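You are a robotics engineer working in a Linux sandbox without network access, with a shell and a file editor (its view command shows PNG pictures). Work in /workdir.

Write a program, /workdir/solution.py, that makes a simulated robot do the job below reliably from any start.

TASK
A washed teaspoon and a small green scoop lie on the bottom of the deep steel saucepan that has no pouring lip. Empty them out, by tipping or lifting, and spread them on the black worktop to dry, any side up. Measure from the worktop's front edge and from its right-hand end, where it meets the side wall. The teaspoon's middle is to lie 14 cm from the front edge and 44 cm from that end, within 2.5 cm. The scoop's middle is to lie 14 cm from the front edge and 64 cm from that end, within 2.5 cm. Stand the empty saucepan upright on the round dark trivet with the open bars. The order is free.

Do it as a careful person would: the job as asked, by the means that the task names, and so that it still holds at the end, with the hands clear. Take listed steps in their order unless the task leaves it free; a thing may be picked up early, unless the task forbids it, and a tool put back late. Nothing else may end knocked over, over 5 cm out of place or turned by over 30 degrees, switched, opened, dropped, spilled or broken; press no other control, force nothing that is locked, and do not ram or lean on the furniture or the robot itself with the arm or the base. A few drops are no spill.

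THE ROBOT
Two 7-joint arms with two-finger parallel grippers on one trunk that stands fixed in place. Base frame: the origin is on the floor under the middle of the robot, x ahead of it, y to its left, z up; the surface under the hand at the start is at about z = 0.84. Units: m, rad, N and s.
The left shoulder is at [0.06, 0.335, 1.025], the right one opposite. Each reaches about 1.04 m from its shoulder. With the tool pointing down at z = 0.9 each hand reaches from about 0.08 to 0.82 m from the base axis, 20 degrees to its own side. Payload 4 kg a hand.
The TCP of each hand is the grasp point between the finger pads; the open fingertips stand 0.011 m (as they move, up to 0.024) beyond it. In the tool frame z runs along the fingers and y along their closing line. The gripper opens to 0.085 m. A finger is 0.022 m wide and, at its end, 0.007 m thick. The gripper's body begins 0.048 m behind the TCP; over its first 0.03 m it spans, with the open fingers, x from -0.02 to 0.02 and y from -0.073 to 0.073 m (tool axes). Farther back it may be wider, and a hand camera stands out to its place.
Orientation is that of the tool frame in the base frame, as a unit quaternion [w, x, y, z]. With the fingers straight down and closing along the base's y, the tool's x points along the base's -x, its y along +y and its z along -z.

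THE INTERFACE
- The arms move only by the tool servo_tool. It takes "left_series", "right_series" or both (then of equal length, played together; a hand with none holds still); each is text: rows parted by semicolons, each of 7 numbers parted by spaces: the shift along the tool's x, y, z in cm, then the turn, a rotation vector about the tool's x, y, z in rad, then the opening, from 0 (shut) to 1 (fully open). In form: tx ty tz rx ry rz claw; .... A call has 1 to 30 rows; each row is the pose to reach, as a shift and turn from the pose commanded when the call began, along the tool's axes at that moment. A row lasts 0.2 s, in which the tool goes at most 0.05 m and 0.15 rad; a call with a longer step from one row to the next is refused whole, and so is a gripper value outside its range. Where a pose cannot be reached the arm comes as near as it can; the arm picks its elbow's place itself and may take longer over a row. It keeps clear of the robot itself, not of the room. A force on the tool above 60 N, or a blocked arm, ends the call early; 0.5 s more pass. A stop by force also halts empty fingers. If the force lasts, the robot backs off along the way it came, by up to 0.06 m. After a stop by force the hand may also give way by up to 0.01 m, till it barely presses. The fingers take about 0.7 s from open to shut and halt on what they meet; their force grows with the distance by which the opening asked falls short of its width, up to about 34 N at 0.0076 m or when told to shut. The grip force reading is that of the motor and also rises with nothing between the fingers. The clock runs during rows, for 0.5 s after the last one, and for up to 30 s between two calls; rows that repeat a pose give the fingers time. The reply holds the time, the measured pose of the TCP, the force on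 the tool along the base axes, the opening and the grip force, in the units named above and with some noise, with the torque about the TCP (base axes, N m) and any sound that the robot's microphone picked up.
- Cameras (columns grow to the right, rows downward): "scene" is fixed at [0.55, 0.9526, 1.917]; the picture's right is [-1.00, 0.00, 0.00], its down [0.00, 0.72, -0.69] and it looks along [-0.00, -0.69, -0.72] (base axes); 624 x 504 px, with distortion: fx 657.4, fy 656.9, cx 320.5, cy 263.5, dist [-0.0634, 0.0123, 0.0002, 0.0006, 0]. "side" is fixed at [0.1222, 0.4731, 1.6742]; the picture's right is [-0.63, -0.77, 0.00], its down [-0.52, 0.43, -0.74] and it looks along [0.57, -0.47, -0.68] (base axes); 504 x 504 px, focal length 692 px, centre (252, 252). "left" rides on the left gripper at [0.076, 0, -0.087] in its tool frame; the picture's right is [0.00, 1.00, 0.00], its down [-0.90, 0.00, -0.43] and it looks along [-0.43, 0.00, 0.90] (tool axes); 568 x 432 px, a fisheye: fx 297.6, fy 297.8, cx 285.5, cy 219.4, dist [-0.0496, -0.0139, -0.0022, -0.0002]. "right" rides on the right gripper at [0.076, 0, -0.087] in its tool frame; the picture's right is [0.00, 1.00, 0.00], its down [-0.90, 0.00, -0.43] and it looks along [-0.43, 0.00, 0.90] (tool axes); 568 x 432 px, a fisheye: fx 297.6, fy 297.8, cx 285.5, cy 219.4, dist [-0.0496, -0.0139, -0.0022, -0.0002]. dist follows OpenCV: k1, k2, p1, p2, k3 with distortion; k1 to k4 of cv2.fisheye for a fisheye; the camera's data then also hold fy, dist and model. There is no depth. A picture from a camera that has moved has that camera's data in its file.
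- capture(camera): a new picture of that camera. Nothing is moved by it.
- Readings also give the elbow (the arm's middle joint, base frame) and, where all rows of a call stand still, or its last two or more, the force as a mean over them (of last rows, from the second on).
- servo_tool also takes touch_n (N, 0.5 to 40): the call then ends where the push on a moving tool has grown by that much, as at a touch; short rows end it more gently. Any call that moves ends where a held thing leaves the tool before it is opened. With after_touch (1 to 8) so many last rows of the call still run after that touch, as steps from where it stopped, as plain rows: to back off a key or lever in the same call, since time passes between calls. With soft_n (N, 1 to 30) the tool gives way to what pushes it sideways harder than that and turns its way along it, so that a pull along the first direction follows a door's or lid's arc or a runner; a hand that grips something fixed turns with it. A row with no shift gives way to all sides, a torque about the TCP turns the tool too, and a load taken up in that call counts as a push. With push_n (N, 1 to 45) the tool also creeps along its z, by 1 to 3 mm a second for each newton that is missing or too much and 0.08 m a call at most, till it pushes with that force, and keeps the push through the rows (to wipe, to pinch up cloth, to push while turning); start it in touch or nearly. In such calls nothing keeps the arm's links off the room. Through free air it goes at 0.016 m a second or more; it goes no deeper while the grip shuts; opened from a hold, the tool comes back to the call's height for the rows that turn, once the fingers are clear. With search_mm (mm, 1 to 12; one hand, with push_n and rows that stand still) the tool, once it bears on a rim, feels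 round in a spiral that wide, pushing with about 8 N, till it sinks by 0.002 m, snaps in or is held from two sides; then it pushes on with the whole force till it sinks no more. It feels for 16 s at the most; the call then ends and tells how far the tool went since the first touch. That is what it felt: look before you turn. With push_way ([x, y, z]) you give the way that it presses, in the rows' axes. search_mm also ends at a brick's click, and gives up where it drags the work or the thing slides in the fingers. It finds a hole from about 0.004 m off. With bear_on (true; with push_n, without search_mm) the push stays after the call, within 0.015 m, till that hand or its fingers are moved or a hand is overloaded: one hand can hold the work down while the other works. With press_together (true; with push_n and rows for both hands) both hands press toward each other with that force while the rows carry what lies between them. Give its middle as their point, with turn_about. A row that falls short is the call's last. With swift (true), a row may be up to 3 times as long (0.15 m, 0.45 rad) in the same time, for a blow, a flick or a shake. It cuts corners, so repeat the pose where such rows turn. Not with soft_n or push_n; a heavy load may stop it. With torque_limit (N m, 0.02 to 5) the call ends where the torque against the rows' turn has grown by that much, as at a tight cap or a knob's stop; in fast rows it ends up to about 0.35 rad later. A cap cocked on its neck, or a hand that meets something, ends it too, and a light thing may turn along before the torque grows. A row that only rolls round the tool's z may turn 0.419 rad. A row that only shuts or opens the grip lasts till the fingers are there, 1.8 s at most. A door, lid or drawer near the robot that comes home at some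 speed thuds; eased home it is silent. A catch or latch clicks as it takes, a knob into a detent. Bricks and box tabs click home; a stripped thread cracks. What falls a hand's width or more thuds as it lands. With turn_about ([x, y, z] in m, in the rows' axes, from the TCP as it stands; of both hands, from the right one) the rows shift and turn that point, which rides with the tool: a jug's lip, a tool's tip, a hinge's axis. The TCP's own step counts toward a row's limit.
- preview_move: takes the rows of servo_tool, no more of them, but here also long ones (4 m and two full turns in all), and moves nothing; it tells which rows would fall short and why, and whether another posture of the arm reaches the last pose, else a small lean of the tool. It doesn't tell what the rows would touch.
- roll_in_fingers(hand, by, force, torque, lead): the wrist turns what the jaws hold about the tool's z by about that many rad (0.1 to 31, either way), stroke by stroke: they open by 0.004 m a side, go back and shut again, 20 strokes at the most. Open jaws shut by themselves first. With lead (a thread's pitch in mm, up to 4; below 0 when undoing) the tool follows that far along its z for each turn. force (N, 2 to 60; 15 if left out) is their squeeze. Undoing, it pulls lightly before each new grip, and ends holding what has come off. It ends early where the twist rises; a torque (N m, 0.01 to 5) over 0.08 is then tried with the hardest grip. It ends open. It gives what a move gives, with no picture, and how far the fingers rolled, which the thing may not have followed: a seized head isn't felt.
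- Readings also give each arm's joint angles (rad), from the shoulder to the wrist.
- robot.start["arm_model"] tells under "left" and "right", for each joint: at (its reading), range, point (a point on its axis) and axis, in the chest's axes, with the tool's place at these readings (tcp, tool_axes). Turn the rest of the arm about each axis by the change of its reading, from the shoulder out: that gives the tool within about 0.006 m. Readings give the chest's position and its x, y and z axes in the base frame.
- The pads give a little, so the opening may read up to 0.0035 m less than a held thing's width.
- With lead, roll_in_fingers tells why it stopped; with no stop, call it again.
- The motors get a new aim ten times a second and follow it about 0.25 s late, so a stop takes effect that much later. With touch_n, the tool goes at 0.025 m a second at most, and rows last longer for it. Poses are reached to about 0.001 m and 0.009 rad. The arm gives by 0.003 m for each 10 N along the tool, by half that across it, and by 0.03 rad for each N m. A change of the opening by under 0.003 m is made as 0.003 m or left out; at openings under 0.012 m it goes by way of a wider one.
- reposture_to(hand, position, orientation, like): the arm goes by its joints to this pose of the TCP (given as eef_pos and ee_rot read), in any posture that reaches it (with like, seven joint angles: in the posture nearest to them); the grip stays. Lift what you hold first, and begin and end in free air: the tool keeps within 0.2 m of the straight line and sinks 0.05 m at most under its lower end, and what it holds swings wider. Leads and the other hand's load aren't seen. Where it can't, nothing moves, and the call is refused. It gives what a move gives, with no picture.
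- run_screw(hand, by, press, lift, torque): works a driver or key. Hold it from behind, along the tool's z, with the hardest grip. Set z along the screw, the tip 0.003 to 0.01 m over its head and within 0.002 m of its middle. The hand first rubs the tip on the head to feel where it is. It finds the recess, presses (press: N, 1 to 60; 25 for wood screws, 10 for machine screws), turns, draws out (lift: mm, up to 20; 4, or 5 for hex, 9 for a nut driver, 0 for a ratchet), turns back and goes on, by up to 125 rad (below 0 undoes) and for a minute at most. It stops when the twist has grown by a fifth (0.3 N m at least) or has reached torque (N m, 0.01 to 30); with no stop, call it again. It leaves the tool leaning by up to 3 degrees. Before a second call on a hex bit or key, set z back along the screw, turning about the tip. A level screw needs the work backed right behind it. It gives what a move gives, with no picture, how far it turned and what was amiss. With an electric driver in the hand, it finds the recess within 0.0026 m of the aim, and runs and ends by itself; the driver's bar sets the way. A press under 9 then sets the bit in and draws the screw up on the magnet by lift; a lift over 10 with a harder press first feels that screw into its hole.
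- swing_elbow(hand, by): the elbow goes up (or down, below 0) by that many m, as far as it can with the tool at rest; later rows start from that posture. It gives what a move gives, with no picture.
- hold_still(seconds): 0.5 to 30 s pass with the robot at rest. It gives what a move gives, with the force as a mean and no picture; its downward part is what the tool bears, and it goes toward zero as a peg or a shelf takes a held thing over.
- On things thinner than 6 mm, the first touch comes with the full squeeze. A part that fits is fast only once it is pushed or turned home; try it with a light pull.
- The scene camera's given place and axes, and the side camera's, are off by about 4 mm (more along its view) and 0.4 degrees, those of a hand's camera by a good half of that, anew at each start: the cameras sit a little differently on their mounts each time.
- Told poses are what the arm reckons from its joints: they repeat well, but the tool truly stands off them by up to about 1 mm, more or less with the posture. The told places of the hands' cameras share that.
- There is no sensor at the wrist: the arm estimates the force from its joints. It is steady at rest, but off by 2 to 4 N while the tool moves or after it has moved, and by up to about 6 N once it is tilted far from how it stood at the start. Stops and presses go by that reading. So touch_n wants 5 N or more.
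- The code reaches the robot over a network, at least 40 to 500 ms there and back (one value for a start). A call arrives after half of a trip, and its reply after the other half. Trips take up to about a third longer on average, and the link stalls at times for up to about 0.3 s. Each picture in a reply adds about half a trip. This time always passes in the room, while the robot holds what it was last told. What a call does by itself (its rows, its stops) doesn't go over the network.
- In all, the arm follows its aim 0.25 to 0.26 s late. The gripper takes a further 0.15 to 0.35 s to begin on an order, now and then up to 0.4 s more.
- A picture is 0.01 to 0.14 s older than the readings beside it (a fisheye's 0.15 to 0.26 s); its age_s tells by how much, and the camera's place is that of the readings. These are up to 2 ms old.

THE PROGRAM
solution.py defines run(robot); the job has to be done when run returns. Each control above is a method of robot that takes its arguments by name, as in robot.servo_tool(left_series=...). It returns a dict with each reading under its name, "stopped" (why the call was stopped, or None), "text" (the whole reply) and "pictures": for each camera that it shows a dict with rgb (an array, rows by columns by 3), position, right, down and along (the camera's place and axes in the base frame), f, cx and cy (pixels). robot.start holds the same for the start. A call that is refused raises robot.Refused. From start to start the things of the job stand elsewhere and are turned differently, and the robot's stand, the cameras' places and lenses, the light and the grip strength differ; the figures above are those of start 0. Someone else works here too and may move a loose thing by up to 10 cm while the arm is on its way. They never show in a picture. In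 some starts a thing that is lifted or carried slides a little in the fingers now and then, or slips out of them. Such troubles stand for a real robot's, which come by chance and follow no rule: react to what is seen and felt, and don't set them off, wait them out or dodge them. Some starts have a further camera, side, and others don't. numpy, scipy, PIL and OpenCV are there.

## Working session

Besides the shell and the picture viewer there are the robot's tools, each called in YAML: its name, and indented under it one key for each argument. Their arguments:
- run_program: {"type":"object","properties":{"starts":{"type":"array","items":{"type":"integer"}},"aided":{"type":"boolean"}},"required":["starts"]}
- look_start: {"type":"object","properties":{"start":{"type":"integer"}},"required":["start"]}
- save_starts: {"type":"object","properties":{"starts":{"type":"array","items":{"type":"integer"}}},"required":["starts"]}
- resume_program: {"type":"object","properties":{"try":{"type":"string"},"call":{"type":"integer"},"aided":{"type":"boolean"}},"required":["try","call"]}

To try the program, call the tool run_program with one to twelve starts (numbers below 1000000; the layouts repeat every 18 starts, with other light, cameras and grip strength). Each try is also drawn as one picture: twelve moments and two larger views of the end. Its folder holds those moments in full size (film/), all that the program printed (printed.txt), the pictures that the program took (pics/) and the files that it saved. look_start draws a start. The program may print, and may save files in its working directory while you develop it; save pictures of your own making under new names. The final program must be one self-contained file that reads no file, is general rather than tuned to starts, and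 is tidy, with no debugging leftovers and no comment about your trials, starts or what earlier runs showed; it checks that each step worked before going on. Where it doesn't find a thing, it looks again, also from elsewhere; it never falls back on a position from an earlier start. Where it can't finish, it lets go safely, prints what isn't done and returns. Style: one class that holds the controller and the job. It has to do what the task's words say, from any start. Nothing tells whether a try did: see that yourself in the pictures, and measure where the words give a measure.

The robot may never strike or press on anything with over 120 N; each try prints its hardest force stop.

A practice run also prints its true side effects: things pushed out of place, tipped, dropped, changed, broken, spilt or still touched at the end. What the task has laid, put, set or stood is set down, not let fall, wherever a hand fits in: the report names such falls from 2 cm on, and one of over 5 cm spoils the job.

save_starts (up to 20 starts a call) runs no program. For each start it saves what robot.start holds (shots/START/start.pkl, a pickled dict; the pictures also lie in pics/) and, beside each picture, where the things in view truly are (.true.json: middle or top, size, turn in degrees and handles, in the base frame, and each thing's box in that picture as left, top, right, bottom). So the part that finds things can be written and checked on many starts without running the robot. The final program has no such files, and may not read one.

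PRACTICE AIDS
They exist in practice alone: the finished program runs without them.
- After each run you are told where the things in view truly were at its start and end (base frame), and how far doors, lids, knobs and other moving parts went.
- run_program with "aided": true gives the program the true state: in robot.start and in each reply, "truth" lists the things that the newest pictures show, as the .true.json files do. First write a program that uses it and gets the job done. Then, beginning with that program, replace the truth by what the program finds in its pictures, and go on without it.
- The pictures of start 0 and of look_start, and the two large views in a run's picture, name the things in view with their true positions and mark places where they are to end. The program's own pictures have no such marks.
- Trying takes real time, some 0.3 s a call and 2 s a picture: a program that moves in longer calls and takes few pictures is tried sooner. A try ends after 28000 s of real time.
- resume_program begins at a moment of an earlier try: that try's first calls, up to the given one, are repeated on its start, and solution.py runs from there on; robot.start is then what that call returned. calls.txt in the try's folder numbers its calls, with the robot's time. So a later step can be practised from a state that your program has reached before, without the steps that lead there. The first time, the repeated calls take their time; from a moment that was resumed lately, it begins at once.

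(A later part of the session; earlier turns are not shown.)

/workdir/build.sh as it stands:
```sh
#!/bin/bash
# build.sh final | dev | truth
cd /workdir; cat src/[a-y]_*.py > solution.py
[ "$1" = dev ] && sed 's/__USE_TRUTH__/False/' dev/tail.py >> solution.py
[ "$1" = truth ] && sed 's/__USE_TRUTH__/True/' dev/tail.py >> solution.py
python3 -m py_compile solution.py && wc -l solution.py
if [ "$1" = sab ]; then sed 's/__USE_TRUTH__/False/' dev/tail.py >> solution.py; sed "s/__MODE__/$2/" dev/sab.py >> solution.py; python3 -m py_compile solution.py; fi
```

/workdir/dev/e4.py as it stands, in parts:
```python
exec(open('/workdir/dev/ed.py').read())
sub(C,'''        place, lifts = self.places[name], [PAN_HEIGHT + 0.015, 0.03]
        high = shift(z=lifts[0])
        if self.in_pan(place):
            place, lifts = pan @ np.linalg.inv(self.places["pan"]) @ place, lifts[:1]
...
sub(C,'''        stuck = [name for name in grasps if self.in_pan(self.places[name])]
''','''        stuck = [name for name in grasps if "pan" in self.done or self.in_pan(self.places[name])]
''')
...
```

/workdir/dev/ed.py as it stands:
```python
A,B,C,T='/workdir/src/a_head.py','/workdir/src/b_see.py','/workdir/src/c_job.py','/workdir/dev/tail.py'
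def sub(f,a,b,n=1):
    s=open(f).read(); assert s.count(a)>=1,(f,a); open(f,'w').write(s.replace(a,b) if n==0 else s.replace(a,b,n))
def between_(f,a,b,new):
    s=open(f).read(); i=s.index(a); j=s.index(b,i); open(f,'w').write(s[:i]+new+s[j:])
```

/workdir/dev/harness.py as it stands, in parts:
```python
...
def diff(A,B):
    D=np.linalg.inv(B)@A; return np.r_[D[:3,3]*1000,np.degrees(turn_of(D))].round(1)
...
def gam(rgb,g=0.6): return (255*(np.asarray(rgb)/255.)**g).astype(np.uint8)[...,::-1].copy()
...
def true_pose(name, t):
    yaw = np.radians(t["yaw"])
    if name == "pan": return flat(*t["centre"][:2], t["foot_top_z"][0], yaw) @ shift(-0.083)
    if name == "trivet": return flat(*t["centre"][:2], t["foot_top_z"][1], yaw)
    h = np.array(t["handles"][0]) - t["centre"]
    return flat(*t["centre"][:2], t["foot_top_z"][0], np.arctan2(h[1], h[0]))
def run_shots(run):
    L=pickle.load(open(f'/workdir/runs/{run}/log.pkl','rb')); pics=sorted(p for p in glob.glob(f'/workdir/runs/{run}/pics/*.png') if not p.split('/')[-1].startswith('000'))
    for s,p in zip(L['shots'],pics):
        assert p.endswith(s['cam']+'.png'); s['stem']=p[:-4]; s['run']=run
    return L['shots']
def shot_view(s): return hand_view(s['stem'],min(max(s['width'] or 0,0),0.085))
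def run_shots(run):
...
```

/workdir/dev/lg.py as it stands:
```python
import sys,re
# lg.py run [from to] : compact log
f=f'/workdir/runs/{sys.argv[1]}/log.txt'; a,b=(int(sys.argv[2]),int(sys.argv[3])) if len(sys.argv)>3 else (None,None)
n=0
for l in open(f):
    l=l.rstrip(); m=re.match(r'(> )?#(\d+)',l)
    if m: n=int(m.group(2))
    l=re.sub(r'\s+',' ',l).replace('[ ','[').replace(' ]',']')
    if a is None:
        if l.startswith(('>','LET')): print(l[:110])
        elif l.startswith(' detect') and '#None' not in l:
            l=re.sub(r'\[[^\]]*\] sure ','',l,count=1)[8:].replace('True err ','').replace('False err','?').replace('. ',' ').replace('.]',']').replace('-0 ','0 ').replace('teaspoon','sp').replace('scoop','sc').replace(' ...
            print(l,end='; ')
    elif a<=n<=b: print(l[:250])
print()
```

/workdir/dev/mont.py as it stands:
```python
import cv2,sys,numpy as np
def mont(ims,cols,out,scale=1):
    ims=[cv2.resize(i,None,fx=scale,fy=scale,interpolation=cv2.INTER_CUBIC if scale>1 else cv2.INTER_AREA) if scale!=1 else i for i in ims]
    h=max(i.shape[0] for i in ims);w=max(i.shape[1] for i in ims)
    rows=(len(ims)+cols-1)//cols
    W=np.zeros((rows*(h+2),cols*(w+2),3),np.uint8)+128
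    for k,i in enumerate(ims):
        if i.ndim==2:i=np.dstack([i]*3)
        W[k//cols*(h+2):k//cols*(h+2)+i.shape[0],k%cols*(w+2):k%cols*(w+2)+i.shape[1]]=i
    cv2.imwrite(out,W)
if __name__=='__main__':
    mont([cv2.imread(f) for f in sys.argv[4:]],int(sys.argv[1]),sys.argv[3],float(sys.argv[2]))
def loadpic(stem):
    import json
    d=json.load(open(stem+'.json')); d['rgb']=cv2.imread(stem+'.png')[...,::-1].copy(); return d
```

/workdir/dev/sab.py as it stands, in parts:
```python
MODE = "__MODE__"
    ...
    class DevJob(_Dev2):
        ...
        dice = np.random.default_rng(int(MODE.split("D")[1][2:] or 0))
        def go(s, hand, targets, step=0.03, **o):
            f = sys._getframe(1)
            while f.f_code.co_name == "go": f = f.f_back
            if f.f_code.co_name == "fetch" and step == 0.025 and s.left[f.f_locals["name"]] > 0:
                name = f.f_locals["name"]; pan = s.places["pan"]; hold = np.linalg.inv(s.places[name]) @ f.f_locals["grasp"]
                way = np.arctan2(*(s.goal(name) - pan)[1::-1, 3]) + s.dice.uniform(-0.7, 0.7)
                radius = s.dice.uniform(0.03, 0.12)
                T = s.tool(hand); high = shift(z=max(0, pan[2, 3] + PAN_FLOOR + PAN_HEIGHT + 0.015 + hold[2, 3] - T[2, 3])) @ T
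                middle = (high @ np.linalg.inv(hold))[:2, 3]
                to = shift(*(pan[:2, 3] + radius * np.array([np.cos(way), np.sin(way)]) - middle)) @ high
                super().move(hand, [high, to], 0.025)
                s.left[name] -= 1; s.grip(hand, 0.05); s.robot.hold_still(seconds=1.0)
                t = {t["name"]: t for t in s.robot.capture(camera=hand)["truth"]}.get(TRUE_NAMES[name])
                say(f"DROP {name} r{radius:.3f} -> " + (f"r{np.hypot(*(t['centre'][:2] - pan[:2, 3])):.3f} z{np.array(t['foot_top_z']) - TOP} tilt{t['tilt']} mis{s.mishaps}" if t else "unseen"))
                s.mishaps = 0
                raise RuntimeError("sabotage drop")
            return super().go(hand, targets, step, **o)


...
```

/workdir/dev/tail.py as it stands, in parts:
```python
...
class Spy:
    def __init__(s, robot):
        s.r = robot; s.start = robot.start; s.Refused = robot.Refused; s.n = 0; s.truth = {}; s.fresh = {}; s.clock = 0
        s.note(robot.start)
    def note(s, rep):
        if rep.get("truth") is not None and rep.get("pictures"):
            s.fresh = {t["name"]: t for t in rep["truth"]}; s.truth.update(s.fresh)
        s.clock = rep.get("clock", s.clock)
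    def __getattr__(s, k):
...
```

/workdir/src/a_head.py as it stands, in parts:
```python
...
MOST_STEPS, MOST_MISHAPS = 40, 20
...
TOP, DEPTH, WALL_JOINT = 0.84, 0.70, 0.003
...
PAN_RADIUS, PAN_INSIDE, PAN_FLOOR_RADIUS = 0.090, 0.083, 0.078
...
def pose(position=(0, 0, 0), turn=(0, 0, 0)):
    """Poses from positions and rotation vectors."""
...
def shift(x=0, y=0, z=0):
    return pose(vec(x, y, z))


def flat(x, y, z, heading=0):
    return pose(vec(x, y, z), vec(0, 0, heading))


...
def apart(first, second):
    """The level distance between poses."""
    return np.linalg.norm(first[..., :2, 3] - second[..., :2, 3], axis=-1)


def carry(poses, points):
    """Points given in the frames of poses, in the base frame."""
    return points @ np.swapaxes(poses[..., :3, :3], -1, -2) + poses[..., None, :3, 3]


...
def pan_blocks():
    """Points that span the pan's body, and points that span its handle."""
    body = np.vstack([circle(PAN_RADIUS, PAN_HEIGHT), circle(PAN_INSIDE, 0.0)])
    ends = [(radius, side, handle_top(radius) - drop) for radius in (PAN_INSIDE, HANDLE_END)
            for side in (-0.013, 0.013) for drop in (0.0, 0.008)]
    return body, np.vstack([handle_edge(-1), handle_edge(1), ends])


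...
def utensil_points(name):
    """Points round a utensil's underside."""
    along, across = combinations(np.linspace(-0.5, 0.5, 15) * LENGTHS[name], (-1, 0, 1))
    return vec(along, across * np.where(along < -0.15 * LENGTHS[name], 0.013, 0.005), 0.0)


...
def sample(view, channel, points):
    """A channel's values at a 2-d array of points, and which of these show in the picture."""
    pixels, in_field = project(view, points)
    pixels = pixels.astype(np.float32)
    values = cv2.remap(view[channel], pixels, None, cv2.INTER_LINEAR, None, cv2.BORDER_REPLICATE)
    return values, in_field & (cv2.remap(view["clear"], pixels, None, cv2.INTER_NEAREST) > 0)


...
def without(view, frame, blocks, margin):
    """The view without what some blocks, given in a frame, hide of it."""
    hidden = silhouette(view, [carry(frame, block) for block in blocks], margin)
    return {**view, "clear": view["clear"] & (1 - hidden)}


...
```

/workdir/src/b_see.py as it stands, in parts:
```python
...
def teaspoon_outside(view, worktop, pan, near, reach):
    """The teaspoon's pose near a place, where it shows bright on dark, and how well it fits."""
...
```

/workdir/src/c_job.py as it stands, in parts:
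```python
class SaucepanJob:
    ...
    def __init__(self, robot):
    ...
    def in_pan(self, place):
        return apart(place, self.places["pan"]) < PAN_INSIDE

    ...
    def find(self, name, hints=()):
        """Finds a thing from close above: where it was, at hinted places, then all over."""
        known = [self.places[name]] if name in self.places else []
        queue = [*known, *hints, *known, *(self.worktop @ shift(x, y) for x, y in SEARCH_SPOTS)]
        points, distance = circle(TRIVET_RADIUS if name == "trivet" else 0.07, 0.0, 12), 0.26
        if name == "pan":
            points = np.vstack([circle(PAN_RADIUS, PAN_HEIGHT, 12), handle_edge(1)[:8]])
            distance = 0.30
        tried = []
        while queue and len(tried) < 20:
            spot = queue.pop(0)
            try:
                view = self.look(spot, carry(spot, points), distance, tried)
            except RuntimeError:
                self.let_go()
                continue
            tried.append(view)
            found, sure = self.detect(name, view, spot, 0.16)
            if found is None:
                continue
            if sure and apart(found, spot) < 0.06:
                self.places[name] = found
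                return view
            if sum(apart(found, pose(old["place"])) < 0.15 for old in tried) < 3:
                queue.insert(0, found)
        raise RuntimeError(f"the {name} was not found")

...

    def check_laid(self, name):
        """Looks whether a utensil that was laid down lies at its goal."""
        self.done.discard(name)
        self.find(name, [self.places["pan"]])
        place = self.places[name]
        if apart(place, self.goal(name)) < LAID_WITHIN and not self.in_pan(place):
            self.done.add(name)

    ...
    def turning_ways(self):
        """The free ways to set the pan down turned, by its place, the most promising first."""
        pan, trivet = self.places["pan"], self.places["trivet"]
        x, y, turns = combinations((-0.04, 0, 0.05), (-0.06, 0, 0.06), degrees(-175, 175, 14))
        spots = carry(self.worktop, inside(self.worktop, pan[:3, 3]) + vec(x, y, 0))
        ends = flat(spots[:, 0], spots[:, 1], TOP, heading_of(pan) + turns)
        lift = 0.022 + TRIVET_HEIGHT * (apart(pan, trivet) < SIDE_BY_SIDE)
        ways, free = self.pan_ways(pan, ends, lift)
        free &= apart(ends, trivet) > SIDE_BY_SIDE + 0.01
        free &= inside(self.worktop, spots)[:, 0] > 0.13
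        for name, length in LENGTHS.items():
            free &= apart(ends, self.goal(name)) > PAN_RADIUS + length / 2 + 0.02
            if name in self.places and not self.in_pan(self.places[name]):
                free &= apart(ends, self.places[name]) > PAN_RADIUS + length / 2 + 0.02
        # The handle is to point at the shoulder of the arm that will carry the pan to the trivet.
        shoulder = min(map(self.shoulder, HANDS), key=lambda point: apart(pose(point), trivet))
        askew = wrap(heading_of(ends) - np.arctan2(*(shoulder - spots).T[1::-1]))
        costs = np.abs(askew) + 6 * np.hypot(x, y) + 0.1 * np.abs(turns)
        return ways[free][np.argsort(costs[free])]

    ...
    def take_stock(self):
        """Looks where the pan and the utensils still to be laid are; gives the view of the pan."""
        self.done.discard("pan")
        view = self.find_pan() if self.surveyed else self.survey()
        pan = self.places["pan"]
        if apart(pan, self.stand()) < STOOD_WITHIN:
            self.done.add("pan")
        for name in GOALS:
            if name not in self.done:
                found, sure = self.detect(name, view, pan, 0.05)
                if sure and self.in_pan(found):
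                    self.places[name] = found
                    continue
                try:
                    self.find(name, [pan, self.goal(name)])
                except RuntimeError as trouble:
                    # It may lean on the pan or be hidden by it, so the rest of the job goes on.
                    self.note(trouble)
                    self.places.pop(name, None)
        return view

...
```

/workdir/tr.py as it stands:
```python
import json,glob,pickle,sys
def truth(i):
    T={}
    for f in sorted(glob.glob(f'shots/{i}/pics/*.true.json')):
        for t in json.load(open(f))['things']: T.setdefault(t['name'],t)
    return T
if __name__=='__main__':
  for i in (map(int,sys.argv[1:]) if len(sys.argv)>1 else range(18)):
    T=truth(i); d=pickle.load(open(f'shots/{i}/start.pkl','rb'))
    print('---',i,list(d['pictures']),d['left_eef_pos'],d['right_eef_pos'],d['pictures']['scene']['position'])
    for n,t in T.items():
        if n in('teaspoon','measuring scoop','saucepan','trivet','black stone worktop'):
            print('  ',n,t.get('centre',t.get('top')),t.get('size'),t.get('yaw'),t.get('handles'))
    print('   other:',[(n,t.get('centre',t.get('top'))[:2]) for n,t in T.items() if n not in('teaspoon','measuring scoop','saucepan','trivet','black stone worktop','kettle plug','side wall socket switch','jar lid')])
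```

```bash
cd /workdir && show(){ python3 dev/lg.py $1 $2 $3 | grep -E "snap|detect teasp|detect scoop|servo|LET|STOP" | sed -E 's/ q\[[^]]*\]//; s/ M\[[^]]*\]//; s/pan\[[^]]*\]y[-0-9.]*t[0-9]*//; s/trivet\[[^]]*\]y[-0-9.]*t[0-9]*//; s/eye\[[^]]*\]//; s/stopped in row/stop/; s/: the force.*//' | cut -c1-130; }; show 040_start3 153 166; echo ...; show 040_start3 302 316
```

```text
#153 snap left fetch/fetch    teaspoon[0.663 0.079 0.853]y-52.0t176 scoop[0.7 0.086 0.859]y50.0t86
 detect teaspoon #153 [0.664 0.078 0.845] sure True err [-1. -0. 3. 3.]
#154 t394.9 servo l 8 p[0.656 0.095 0.882] F[2.2 0.5 -0.9] w0.0248 g0.1
#155 t397.3 servo l 6 p[0.657 0.095 0.874] F[0.3 1.4 4.4] w0.0244 g0.1
#156 t398.2 servo l p[0.657 0.095 0.876] F[1.3 0.1 0.1] w0.0248 g0.0
#157 t399.1 servo l p[0.656 0.095 0.874] F[1.3 -0.1 2.5] w0.0244 g0.1
#158 t400.5 servo l p[0.656 0.094 0.872] F[2.4 0.2 0.7] w0.0073 g43.6
#159 t402.8 servo l p[0.656 0.095 0.987] F[2.2 0.7 -2.5] w0.0073 g43.9
#160 t407.4 servo l p[0.488 -0.084 0.887] F[1.6 1.4 2.1] w0.0026 g39.8
#161 t410.3 servo l 6 p[0.488 -0.084 0.869] F[-0.5 1.6 6.7] w0.0033 g39.4
#162 t412.5 servo l p[0.488 -0.084 0.869] F[0.2 -0.2 0.1] w0.0248 g0.0
#163 t414.6 servo l p[0.49 -0.085 0.978] F[1.7 -0.4 -1.4] w0.0248 g0.1
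#165 t418.6 servo l p[0.457 -0.064 0.996] F[0.2 -1.5 -0.7] w0.0851 g0.1
#166 snap left look/find    teaspoon[0.5 -0.097 0.848]y-47.0t176 scoop[0.695 0.085 0.855]y46.0t84
 detect teaspoon #166 [0.499 -0.097 0.84] sure True err [1. 1. 3. -0.]
...
#302 t710.5 servo r 8 p[0.623 0.073 0.884] F[2.7 2.9 0.2] w0.0465 g0.1
#303 t712.8 servo r 6 p[0.623 0.074 0.875] F[1.9 1.2 4.2] w0.0465 g0.6
#304 t713.9 servo r p[0.623 0.074 0.879] F[1.2 1.7 1.4] w0.0465 g0.0
#305 t714.8 servo r p[0.623 0.074 0.875] F[0.6 2.2 3.1] w0.0465 g0.2
#306 t717.3 servo r p[0.623 0.074 0.874] F[0.1 1.7 3.2] w0.029 g45.2
#307 t719.6 servo r p[0.623 0.073 0.989] F[1. -0.4 -1.3] w0.029 g45.1
#308 t725.5 servo r p[0.498 0.08 0.888] F[0.4 1.1 0.1] w0.029 g44.8
#309 t728.3 servo r 6 p[0.497 0.08 0.869] F[1.1 -0.4 2.2] w0.029 g45.2
#310 t729.6 servo r p[0.497 0.08 0.87] F[2. 0.8 1.9] w0.0465 g0.1
#311 t731.8 servo r p[0.496 0.081 0.983] F[-1.1 1.1 -1.1] w0.0465 g0.1
#313 t736.1 servo r p[0.455 0.136 0.996] F[0. -0.3 1.] w0.0851 g0.0
#314 snap right look/find    teaspoon[0.5 -0.097 0.848]y-47.0t176 scoop[0.486 0.098 0.85]y-40.0t84
 detect scoop #314 [0.489 0.102 0.84] sure True err [2. -5. 10. 8.]
#316 snap right look/find    teaspoon[0.5 -0.097 0.848]y-47.0t176 scoop[0.486 0.098 0.85]y-40.0t84
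```

```bash
cd /workdir && python3 - <<'E'
import re,glob,numpy as np
for run in ('040_start3','040_start9','035_start14','027_start2012','028_start2012'):
    try: L=open(f'runs/{run}/log.txt').read().split('\n')
    except Exception: continue
    for nm in ('teaspoon','scoop'):
        P=[(i,np.array(m.group(1).split(),float),m.group(2)) for i,l in enumerate(L) if 'snap' in l for m in [re.search(nm+r'\[([^\]]*)\]y[-0-9.]+t(\d+)',l)] if m]
        if not P: continue
        fin=P[-1][1]; out=[]; cur=None
        for i,l in enumerate(L):
            if l.startswith('>') and ' fetch ' in l: cur=l.split()[3].split('/')[0]
            if l.startswith('>') and (' carry' in l or ' turn' in l): cur=None
            if cur==nm and (l.startswith('> DROP') or (l.startswith('>') and 'left the tool' in l)):
                nxt=[p for p in P if p[0]>i]
                if nxt: out.append(('D' if 'DROP' in l else 'slip')+'%.0f'%(1000*np.linalg.norm(nxt[0][1][:2]-fin[:2])))
        print(run,nm,'final tilt',P[-1][2],out)
E
ls -d runs/*start2012
```

```text
040_start3 teaspoon final tilt 176 ['D200', 'D227', 'D211', 'slip281', 'D281', 'D240']
040_start3 scoop final tilt 84 ['D156', 'D59', 'D35', 'D154', 'D126']
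040_start9 teaspoon final tilt 18 ['D43', 'D18', 'D68']
040_start9 scoop final tilt 0 ['D172', 'D176', 'D188', 'D118', 'D207']
035_start14 teaspoon final tilt 13 ['D255', 'D266', 'D200', 'D215', 'D205', 'D278', 'D303', 'D265']
035_start14 scoop final tilt 0 ['D297', 'D176', 'D304', 'D322', 'D158', 'D0']
027_start2012 teaspoon final tilt 0 []
027_start2012 scoop final tilt 0 []
runs/026_start2012
runs/027_start2012
runs/028_start2012
runs/029_start2012
runs/030_start2012
runs/031_start2012
runs/032_start2012
```

```bash
cd /workdir && cat > dev/fh.py <<'E'
exec(open('/workdir/dev/harness.py').read())
S=[s for s in run_shots('040_start14') if 20<s['n']<61 and s['why'].startswith('look')]
ims=[]
for s in S:
    v=shot_view(s); t=s['truth'].get('teaspoon')
    if not t: continue
    tp=true_pose('teaspoon',t); vis=sample(without(v,s['places']['pan'],pan_blocks(),5),'grey',carry(tp[None],utensil_points('teaspoon')))[1].mean()
    if vis>0.3:
        f,sc=teaspoon_outside(v,s['worktop'],s['places']['pan'],tp,0.05)
        print(s['n'],v['place'].round(2),round(vis,1),round(float(sc),2),diff(f,tp)[[0,1,5]],round(float(apart(pose(v['place']),tp)),2)); ims.append(gam(v['rgb'],0.7))
mont(ims[:3],3,'/workdir/dev/o.png',0.7)
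E
python3 dev/fh.py
```

```text
31 [0.66 0.12 1.09] 0.8 0.36 [59.5  0.9 14.3] 0.05
33 [0.55 0.2  1.08] 1.0 0.79 [ 1.3 -2.5  2.3] 0.15
35 [ 0.54 -0.1   1.1 ] 0.5 0.28 [-62.   -2.2 164.3] 0.2
42 [ 0.64 -0.    1.07] 1.0 0.57 [-0.6 -1.9  2.3] 0.08
44 [ 0.81 -0.21  1.1 ] 0.6 0.34 [-20.3  -3.7  11.3] 0.34
53 [0.48 0.12 1.08] 1.0 0.72 [-0.6 -1.9  5.3] 0.16
57 [0.67 0.44 1.1 ] 0.4 0.25 [ 22.8  -1.4 164.3] 0.36
```

View /workdir/dev/o.png

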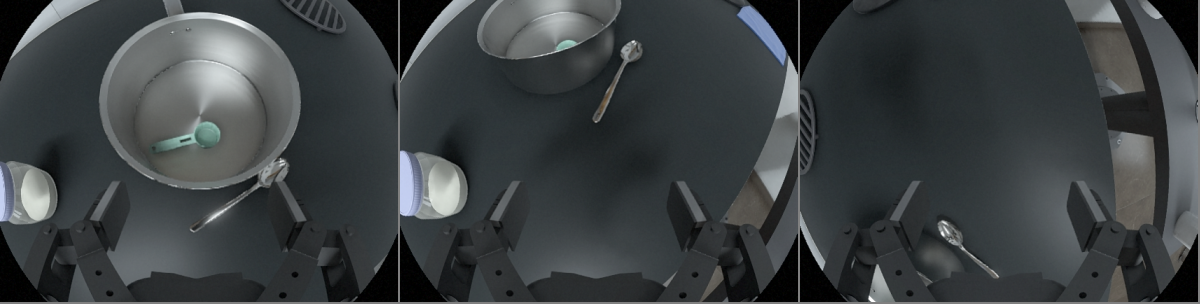

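```bash
cd /workdir && python3 dev/lg.py 040_start14 22 60 | grep -E "detect teasp|look/find" | sed -E 's/ pan\[.*//; s/snap (left|right) look\/find //; s/ detect teaspoon #[0-9]+/ ->/' | tr -d '\n' | sed 's/#/\n#/g' | cut -c1-120
```

```text
#25 eye[0.742 0.102 1.141] -> None sure False err None
#27 eye[0.762 0.101 1.105] -> None sure False err None
#31 eye[0.655 0.125 1.085] -> [0.614 0.136 0.84] sure False err [60. 1. 0. 14.]
#33 eye[0.551 0.199 1.085] -> [0.637 0.078 0.84] sure True err [-2. -3. 0. 2.]
#35 eye[0.543 -0.099 1.101] -> None sure False err None
#38 eye[0.741 0.014 1.089] -> None sure False err None
#42 eye[0.639 -0.003 1.065] -> [0.636 0.078 0.84] sure True err [-1. -2. 0. 2.]
#44 eye[0.813 -0.213 1.096] -> None sure False err None
#46 eye[0.553 -0.189 1.099] -> None sure False err None
#49 eye[0.859 0.16 1.097] -> None sure False err None
#53 eye[0.478 0.117 1.085] -> [0.635 0.08 0.84] sure True err [1. -2. 0. 5.]
#57 eye[0.673 0.442 1.096] -> None sure False err None
#60 eye[0.702 -0.39 1.099] -> None sure False err None
```

```bash
cd /workdir && cat > dev/e5.py <<'E'
exec(open('/workdir/dev/ed.py').read())
sub(C,'''        tried = []
        while queue and len(tried) < 20:''','''        tried, sightings = [], []
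        while queue and len(tried) < 22:''')
sub(C,'''            if sure and apart(found, spot) < 0.06:
                self.places[name] = found
                return view
            if sum(apart(found, pose(old["place"])) < 0.15 for old in tried) < 3:
                queue.insert(0, found)
''','''            offsets = np.array([apart(found, earlier) for earlier in sightings])
            if sure and (apart(found, spot) < 0.06 or (offsets < 0.012).any()):
                self.places[name] = found
                return view
            if (offsets < 0.12).sum() < 2:
                queue.insert(0, found)
            sightings.append(found)
''')
sub(C,'''    def check_laid(self, name):
        """Looks whether a utensil that was laid down lies at its goal."""
        self.done.discard(name)
        self.find(name, [self.places["pan"]])
''','''    def find_utensil(self, name):
        """Finds a utensil, looking first in the pan, at the goal and round the pan's foot."""
        pan, goal = self.places["pan"], self.goal(name)
        toward_goal = np.arctan2(*(goal - pan)[1::-1, 3])
        beside = flat(*pan[:2, 3], TOP, toward_goal + np.radians((0, 65, -65))) @ shift(0.17)
        self.find(name, [pan, goal, *beside])

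    def check_laid(self, name):
        """Looks whether a utensil that was laid down lies at its goal."""
        self.done.discard(name)
        self.find_utensil(name)
''')
sub(C,'self.find(name, [pan, self.goal(name)])','self.find_utensil(name)')
sub(C,'''            if name in self.places and not self.in_pan(self.places[name]):
                free &= apart(ends, self.places[name]) > PAN_RADIUS + length / 2 + 0.02
''','''            if name not in self.places:
                # One that wasn't found may lie on any side, so the pan stays on its spot.
                free &= np.hypot(x, y) == 0
            elif not self.in_pan(self.places[name]):
                points = pose(carry(self.places[name], utensil_points(name)))
                free &= apart(ends[:, None], points).min(1) > PAN_RADIUS + 0.005
''')
sub(C,'''if "pan" in self.done or self.in_pan''','if self.in_pan')
S='/workdir/dev/sab.py'
sub(S,'''                radius = s.dice.uniform(0.03, 0.12)''','''                radius = s.dice.uniform(0.05, 0.125)''')
sub(S,'''        def go(s, hand, targets, step=0.03, **o):
            f = sys._getframe(1)
            while f.f_code.co_name == "go": f = f.f_back
            if f.f_code.co_name == "fetch" and step == 0.025 and s.left''','''        def __init__(s, robot):
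            global MOST_MISHAPS; MOST_MISHAPS = 7
            super().__init__(robot); s.dice = np.random.default_rng([int(MODE.split("D")[1][2:] or 0), int(1e4 * robot.start["left_eef_pos"][2])])
        def go(s, hand, targets, step=0.03, **o):
            f = sys._getframe(1)
            while f.f_code.co_name == "go": f = f.f_back
            if f.f_code.co_name == "fetch" and step == 0.025 and s.left''')
E
python3 dev/e5.py; awk 'length>100' src/*.py; ./build.sh sab D222; cat > dev/ev.sh <<'E'
#!/bin/bash
for r in "$@"; do echo "== $r $(tail -1 runs/$r/printed.txt)"; grep -E "^>|^LET" runs/$r/log.txt | sed -E 's/ +/ /g' | cut -c1-90 | sed -E 's/LET GO //; s/the fingers missed the/miss/; s/sabotage drop//; s/teaspoon/sp/g; s/was not found/NF/; s/^> //; s/ mis[0-9]*$//; s/fetch //; s/ tilt[0-9]+ ln[-0-9]+ o[0-9]+//; s/ to\[.*//; s/z\[[^ ]* +/z/; s/z\[ [^ ]* +/z/' | grep -v '^$' | uniq | head -40 | tr '\n' ';' | cut -c1-1100; echo; for n in teaspoon scoop; do grep -oE "$n\[[^]]*\]y[-0-9.]+t[0-9]+" runs/$r/log.txt | tail -1; done | tr '\n' ' '; echo; done
E
chmod +x dev/ev.sh
```

```text
1443 solution.py
```

run_program:
  starts: [14,9,0,7]
  aided: true

```text
start 14: the program ran to its end; ended at 589 s after 238 calls; force stops 0; side effects: none; picture: runs/041_start14/film.png
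truly, at the start (base frame, m): teaspoon middle [0.76, 0.1, 0.852], turned -90.0 degrees; black stone worktop top [0.74, 0.35, 0.84], turned -90.0 degrees; measuring scoop middle [0.71, 0.126, 0.854], turned -90.0 degrees; saucepan middle [0.823, 0.1, 0.889], turned 0.0 degrees; trivet middle [0.95, -0.211, 0.849], turned -48.0 degrees; dish cloth middle [0.503, -0.388, 0.843], its own corners [[0.419, -0.298, 0.843], [0.413, -0.467, 0.843], [0.582, -0.474, 0.844], [0.587, -0.305, 0.843]], 100% lying open; kettle plug middle [0.526, -0.507, 1.028], turned 180.0 degrees; side wall socket switch middle [0.572, -0.517, 1.04], turned to 0.0 degrees (shut 0.0, open 10.0); kettle base middle [0.67, -0.415, 0.852], turned -28.0 degrees
truly, at the end (base frame, m): teaspoon middle [0.534, -0.098, 0.847], turned 106.0 degrees; black stone worktop top [0.74, 0.35, 0.84], turned -90.0 degrees; measuring scoop middle [0.542, 0.09, 0.85], turned 169.0 degrees; saucepan middle [0.865, -0.228, 0.907], turned -171.0 degrees; trivet middle [0.95, -0.211, 0.849], turned -48.0 degrees; kettle plug middle [0.526, -0.507, 1.028], turned 180.0 degrees; side wall socket switch middle [0.572, -0.517, 1.04], turned to 0.0 degrees (shut 0.0, open 10.0); dish cloth middle [0.503, -0.388, 0.843], its own corners [[0.419, -0.298, 0.843], [0.413, -0.467, 0.843], [0.582, -0.474, 0.844], [0.587, -0.305, 0.843]], 100% lying open; kettle base middle [0.67, -0.415, 0.852], turned -28.0 degrees; jar lid middle [0.695, 0.358, 0.943], turned -90.0 degrees; kettle cord middle [0.684, -0.509, 0.864]
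truly, parts that move: side wall socket switch turns from 0 (shut) to 10 (open) degrees: 0 at the start, 0 to 0 on the way, 0 at the end; top drawer slides from 0 (shut) to 567 (open) mm: 0 at the start, 0 to 0 on the way, 0 at the end; left food cupboard door turns from 0 (shut) to 108 (open) degrees: 0 at the start, 0 to 0 on the way, 0 at the end
Trouble: sabotage drop.
Trouble: the fingers missed the teaspoon.
Trouble: sabotage drop.
Trouble: the fingers missed the teaspoon.
Trouble: sabotage drop.
Trouble: sabotage drop.
All is in place.

start 9: the program ran to its end; ended at 441 s after 187 calls; force stops 0; side effects: none; picture: runs/041_start9/film.png
truly, at the start (base frame, m): teaspoon middle [0.71, 0.15, 0.852], turned -90.0 degrees; black stone worktop top [0.69, 0.4, 0.84], turned -90.0 degrees; measuring scoop middle [0.66, 0.176, 0.854], turned -90.0 degrees; saucepan middle [0.773, 0.15, 0.889], turned 0.0 degrees; trivet middle [0.855, -0.224, 0.849], turned 66.0 degrees; kettle plug middle [0.476, -0.457, 1.028], turned 180.0 degrees; side wall socket switch middle [0.522, -0.467, 1.04], turned to 0.0 degrees (shut 0.0, open 10.0); dish cloth middle [0.453, -0.338, 0.843], its own corners [[0.369, -0.248, 0.843], [0.363, -0.417, 0.843], [0.532, -0.424, 0.844], [0.537, -0.255, 0.843]], 100% lying open; jar lid middle [0.645, 0.408, 0.943], turned -90.0 degrees; milk powder jar middle [0.645, 0.408, 0.894], turned -90.0 degrees; kettle base middle [0.62, -0.365, 0.852], turned -28.0 degrees; kettle cord middle [0.634, -0.459, 0.864]
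truly, at the end (base frame, m): teaspoon middle [0.487, -0.054, 0.847], turned -78.0 degrees; black stone worktop top [0.69, 0.4, 0.84], turned -90.0 degrees; measuring scoop middle [0.49, 0.146, 0.849], turned 14.0 degrees; saucepan middle [0.771, -0.211, 0.907], turned 172.0 degrees; trivet middle [0.855, -0.224, 0.849], turned 66.0 degrees; kettle plug middle [0.476, -0.457, 1.028], turned 180.0 degrees; side wall socket switch middle [0.522, -0.467, 1.04], turned to 0.0 degrees (shut 0.0, open 10.0); dish cloth middle [0.453, -0.338, 0.843], its own corners [[0.369, -0.248, 0.843], [0.363, -0.417, 0.843], [0.532, -0.424, 0.844], [0.537, -0.255, 0.843]], 100% lying open; jar lid middle [0.645, 0.408, 0.943], turned -90.0 degrees; kettle base middle [0.62, -0.365, 0.852], turned -28.0 degrees; kettle cord middle [0.634, -0.459, 0.864]; milk powder jar middle [0.645, 0.408, 0.894], turned -90.0 degrees
truly, parts that move: side wall socket switch turns from 0 (shut) to 10 (open) degrees: 0 at the start, 0 to 0 on the way, 0 at the end; top drawer slides from 0 (shut) to 567 (open) mm: 0 at the start, 0 to 0 on the way, 0 at the end; second drawer slides from 0 (shut) to 567 (open) mm: 0 at the start, 0 to 0 on the way, 0 at the end
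Trouble: sabotage drop.
Trouble: sabotage drop.
Trouble: sabotage drop.
Trouble: sabotage drop.
All is in place.

start 0: the program ran to its end; ended at 574 s after 233 calls; force stops 0; side effects: none; picture: runs/041_start0/film.png
truly, at the start (base frame, m): teaspoon middle [0.71, 0.15, 0.852], turned -90.0 degrees; black stone worktop top [0.69, 0.4, 0.84], turned -90.0 degrees; measuring scoop middle [0.66, 0.176, 0.854], turned -90.0 degrees; saucepan middle [0.773, 0.15, 0.889], turned 0.0 degrees; trivet middle [0.91, -0.054, 0.849], turned 1.0 degrees; jar lid middle [0.645, 0.408, 0.943], turned -90.0 degrees; kettle plug middle [0.476, -0.457, 1.028], turned 180.0 degrees; milk powder jar middle [0.645, 0.408, 0.894], turned -90.0 degrees; dish cloth middle [0.453, -0.338, 0.843], its own corners [[0.369, -0.248, 0.843], [0.363, -0.417, 0.843], [0.532, -0.424, 0.844], [0.537, -0.255, 0.843]], 100% lying open; side wall socket switch middle [0.522, -0.467, 1.04], turned to 0.0 degrees (shut 0.0, open 10.0)
truly, at the end (base frame, m): teaspoon middle [0.48, -0.061, 0.847], turned -102.0 degrees; black stone worktop top [0.69, 0.4, 0.84], turned -90.0 degrees; measuring scoop middle [0.487, 0.145, 0.849], turned -87.0 degrees; saucepan middle [0.826, -0.034, 0.907], turned 168.0 degrees; trivet middle [0.91, -0.054, 0.849], turned 1.0 degrees; kettle plug middle [0.476, -0.457, 1.028], turned 180.0 degrees; side wall socket switch middle [0.522, -0.467, 1.04], turned to 0.0 degrees (shut 0.0, open 10.0); dish cloth middle [0.453, -0.338, 0.843], its own corners [[0.369, -0.248, 0.843], [0.363, -0.417, 0.843], [0.532, -0.424, 0.844], [0.537, -0.255, 0.843]], 100% lying open; jar lid middle [0.645, 0.408, 0.943], turned -90.0 degrees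; kettle base middle [0.62, -0.365, 0.852], turned -28.0 degrees; kettle cord middle [0.634, -0.459, 0.864]; milk powder jar middle [0.645, 0.408, 0.894], turned -90.0 degrees
truly, parts that move: side wall socket switch turns from 0 (shut) to 10 (open) degrees: 0 at the start, 0 to 0 on the way, 0 at the end; top drawer slides from 0 (shut) to 567 (open) mm: 0 at the start, 0 to 0 on the way, 0 at the end; left food cupboard door turns from 0 (shut) to 108 (open) degrees: 0 at the start, 0 to 0 on the way, 0 at the end
Trouble: sabotage drop.
Trouble: the fingers missed the scoop.
Trouble: sabotage drop.
Trouble: sabotage drop.
Trouble: sabotage drop.
All is in place.

start 7: the program ran to its end; ended at 542 s after 244 calls; force stops 0; side effects: none; picture: runs/041_start7/film.png
truly, at the start (base frame, m): teaspoon middle [0.76, 0.1, 0.852], turned -90.0 degrees; black stone worktop top [0.74, 0.35, 0.84], turned -90.0 degrees; measuring scoop middle [0.71, 0.126, 0.854], turned -90.0 degrees; saucepan middle [0.823, 0.1, 0.889], turned 0.0 degrees; trivet middle [0.778, -0.16, 0.849], turned -116.0 degrees; dish cloth middle [0.503, -0.387, 0.843], its own corners [[0.419, -0.298, 0.843], [0.414, -0.466, 0.843], [0.582, -0.474, 0.844], [0.587, -0.305, 0.843]], 100% lying open; kettle plug middle [0.526, -0.507, 1.028], turned -180.0 degrees; side wall socket switch middle [0.572, -0.517, 1.04], turned to 0.0 degrees (shut 0.0, open 10.0); kettle base middle [0.67, -0.415, 0.852], turned -28.0 degrees
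truly, at the end (base frame, m): teaspoon middle [0.537, -0.105, 0.847], turned 139.0 degrees; black stone worktop top [0.74, 0.35, 0.84], turned -90.0 degrees; measuring scoop middle [0.541, 0.097, 0.849], turned -110.0 degrees; saucepan middle [0.711, -0.211, 0.907], turned -142.0 degrees; trivet middle [0.778, -0.16, 0.849], turned -116.0 degrees; kettle plug middle [0.526, -0.507, 1.028], turned -180.0 degrees; side wall socket switch middle [0.572, -0.517, 1.04], turned to 0.0 degrees (shut 0.0, open 10.0); dish cloth middle [0.503, -0.387, 0.843], its own corners [[0.419, -0.298, 0.843], [0.414, -0.466, 0.843], [0.582, -0.474, 0.844], [0.587, -0.305, 0.843]], 100% lying open; kettle base middle [0.67, -0.415, 0.852], turned -28.0 degrees; jar lid middle [0.695, 0.358, 0.943], turned -90.0 degrees; kettle cord middle [0.684, -0.508, 0.864]
truly, parts that move: side wall socket switch turns from 0 (shut) to 10 (open) degrees: 0 at the start, 0 to 0 on the way, 0 at the end; top drawer slides from 0 (shut) to 567 (open) mm: 0 at the start, 0 to 0 on the way, 0 at the end; left food cupboard door turns from 0 (shut) to 108 (open) degrees: 0 at the start, 0 to 0 on the way, 0 at the end
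Trouble: sabotage drop.
Trouble: sabotage drop.
Trouble: sabotage drop.
Trouble: sabotage drop.
Trouble: the left hand fell short (stopped in row 2 (left hand): the held thing left the tool; the commanded pose is now the measured one).
Trouble: the fingers missed the scoop.
All is in place.
```

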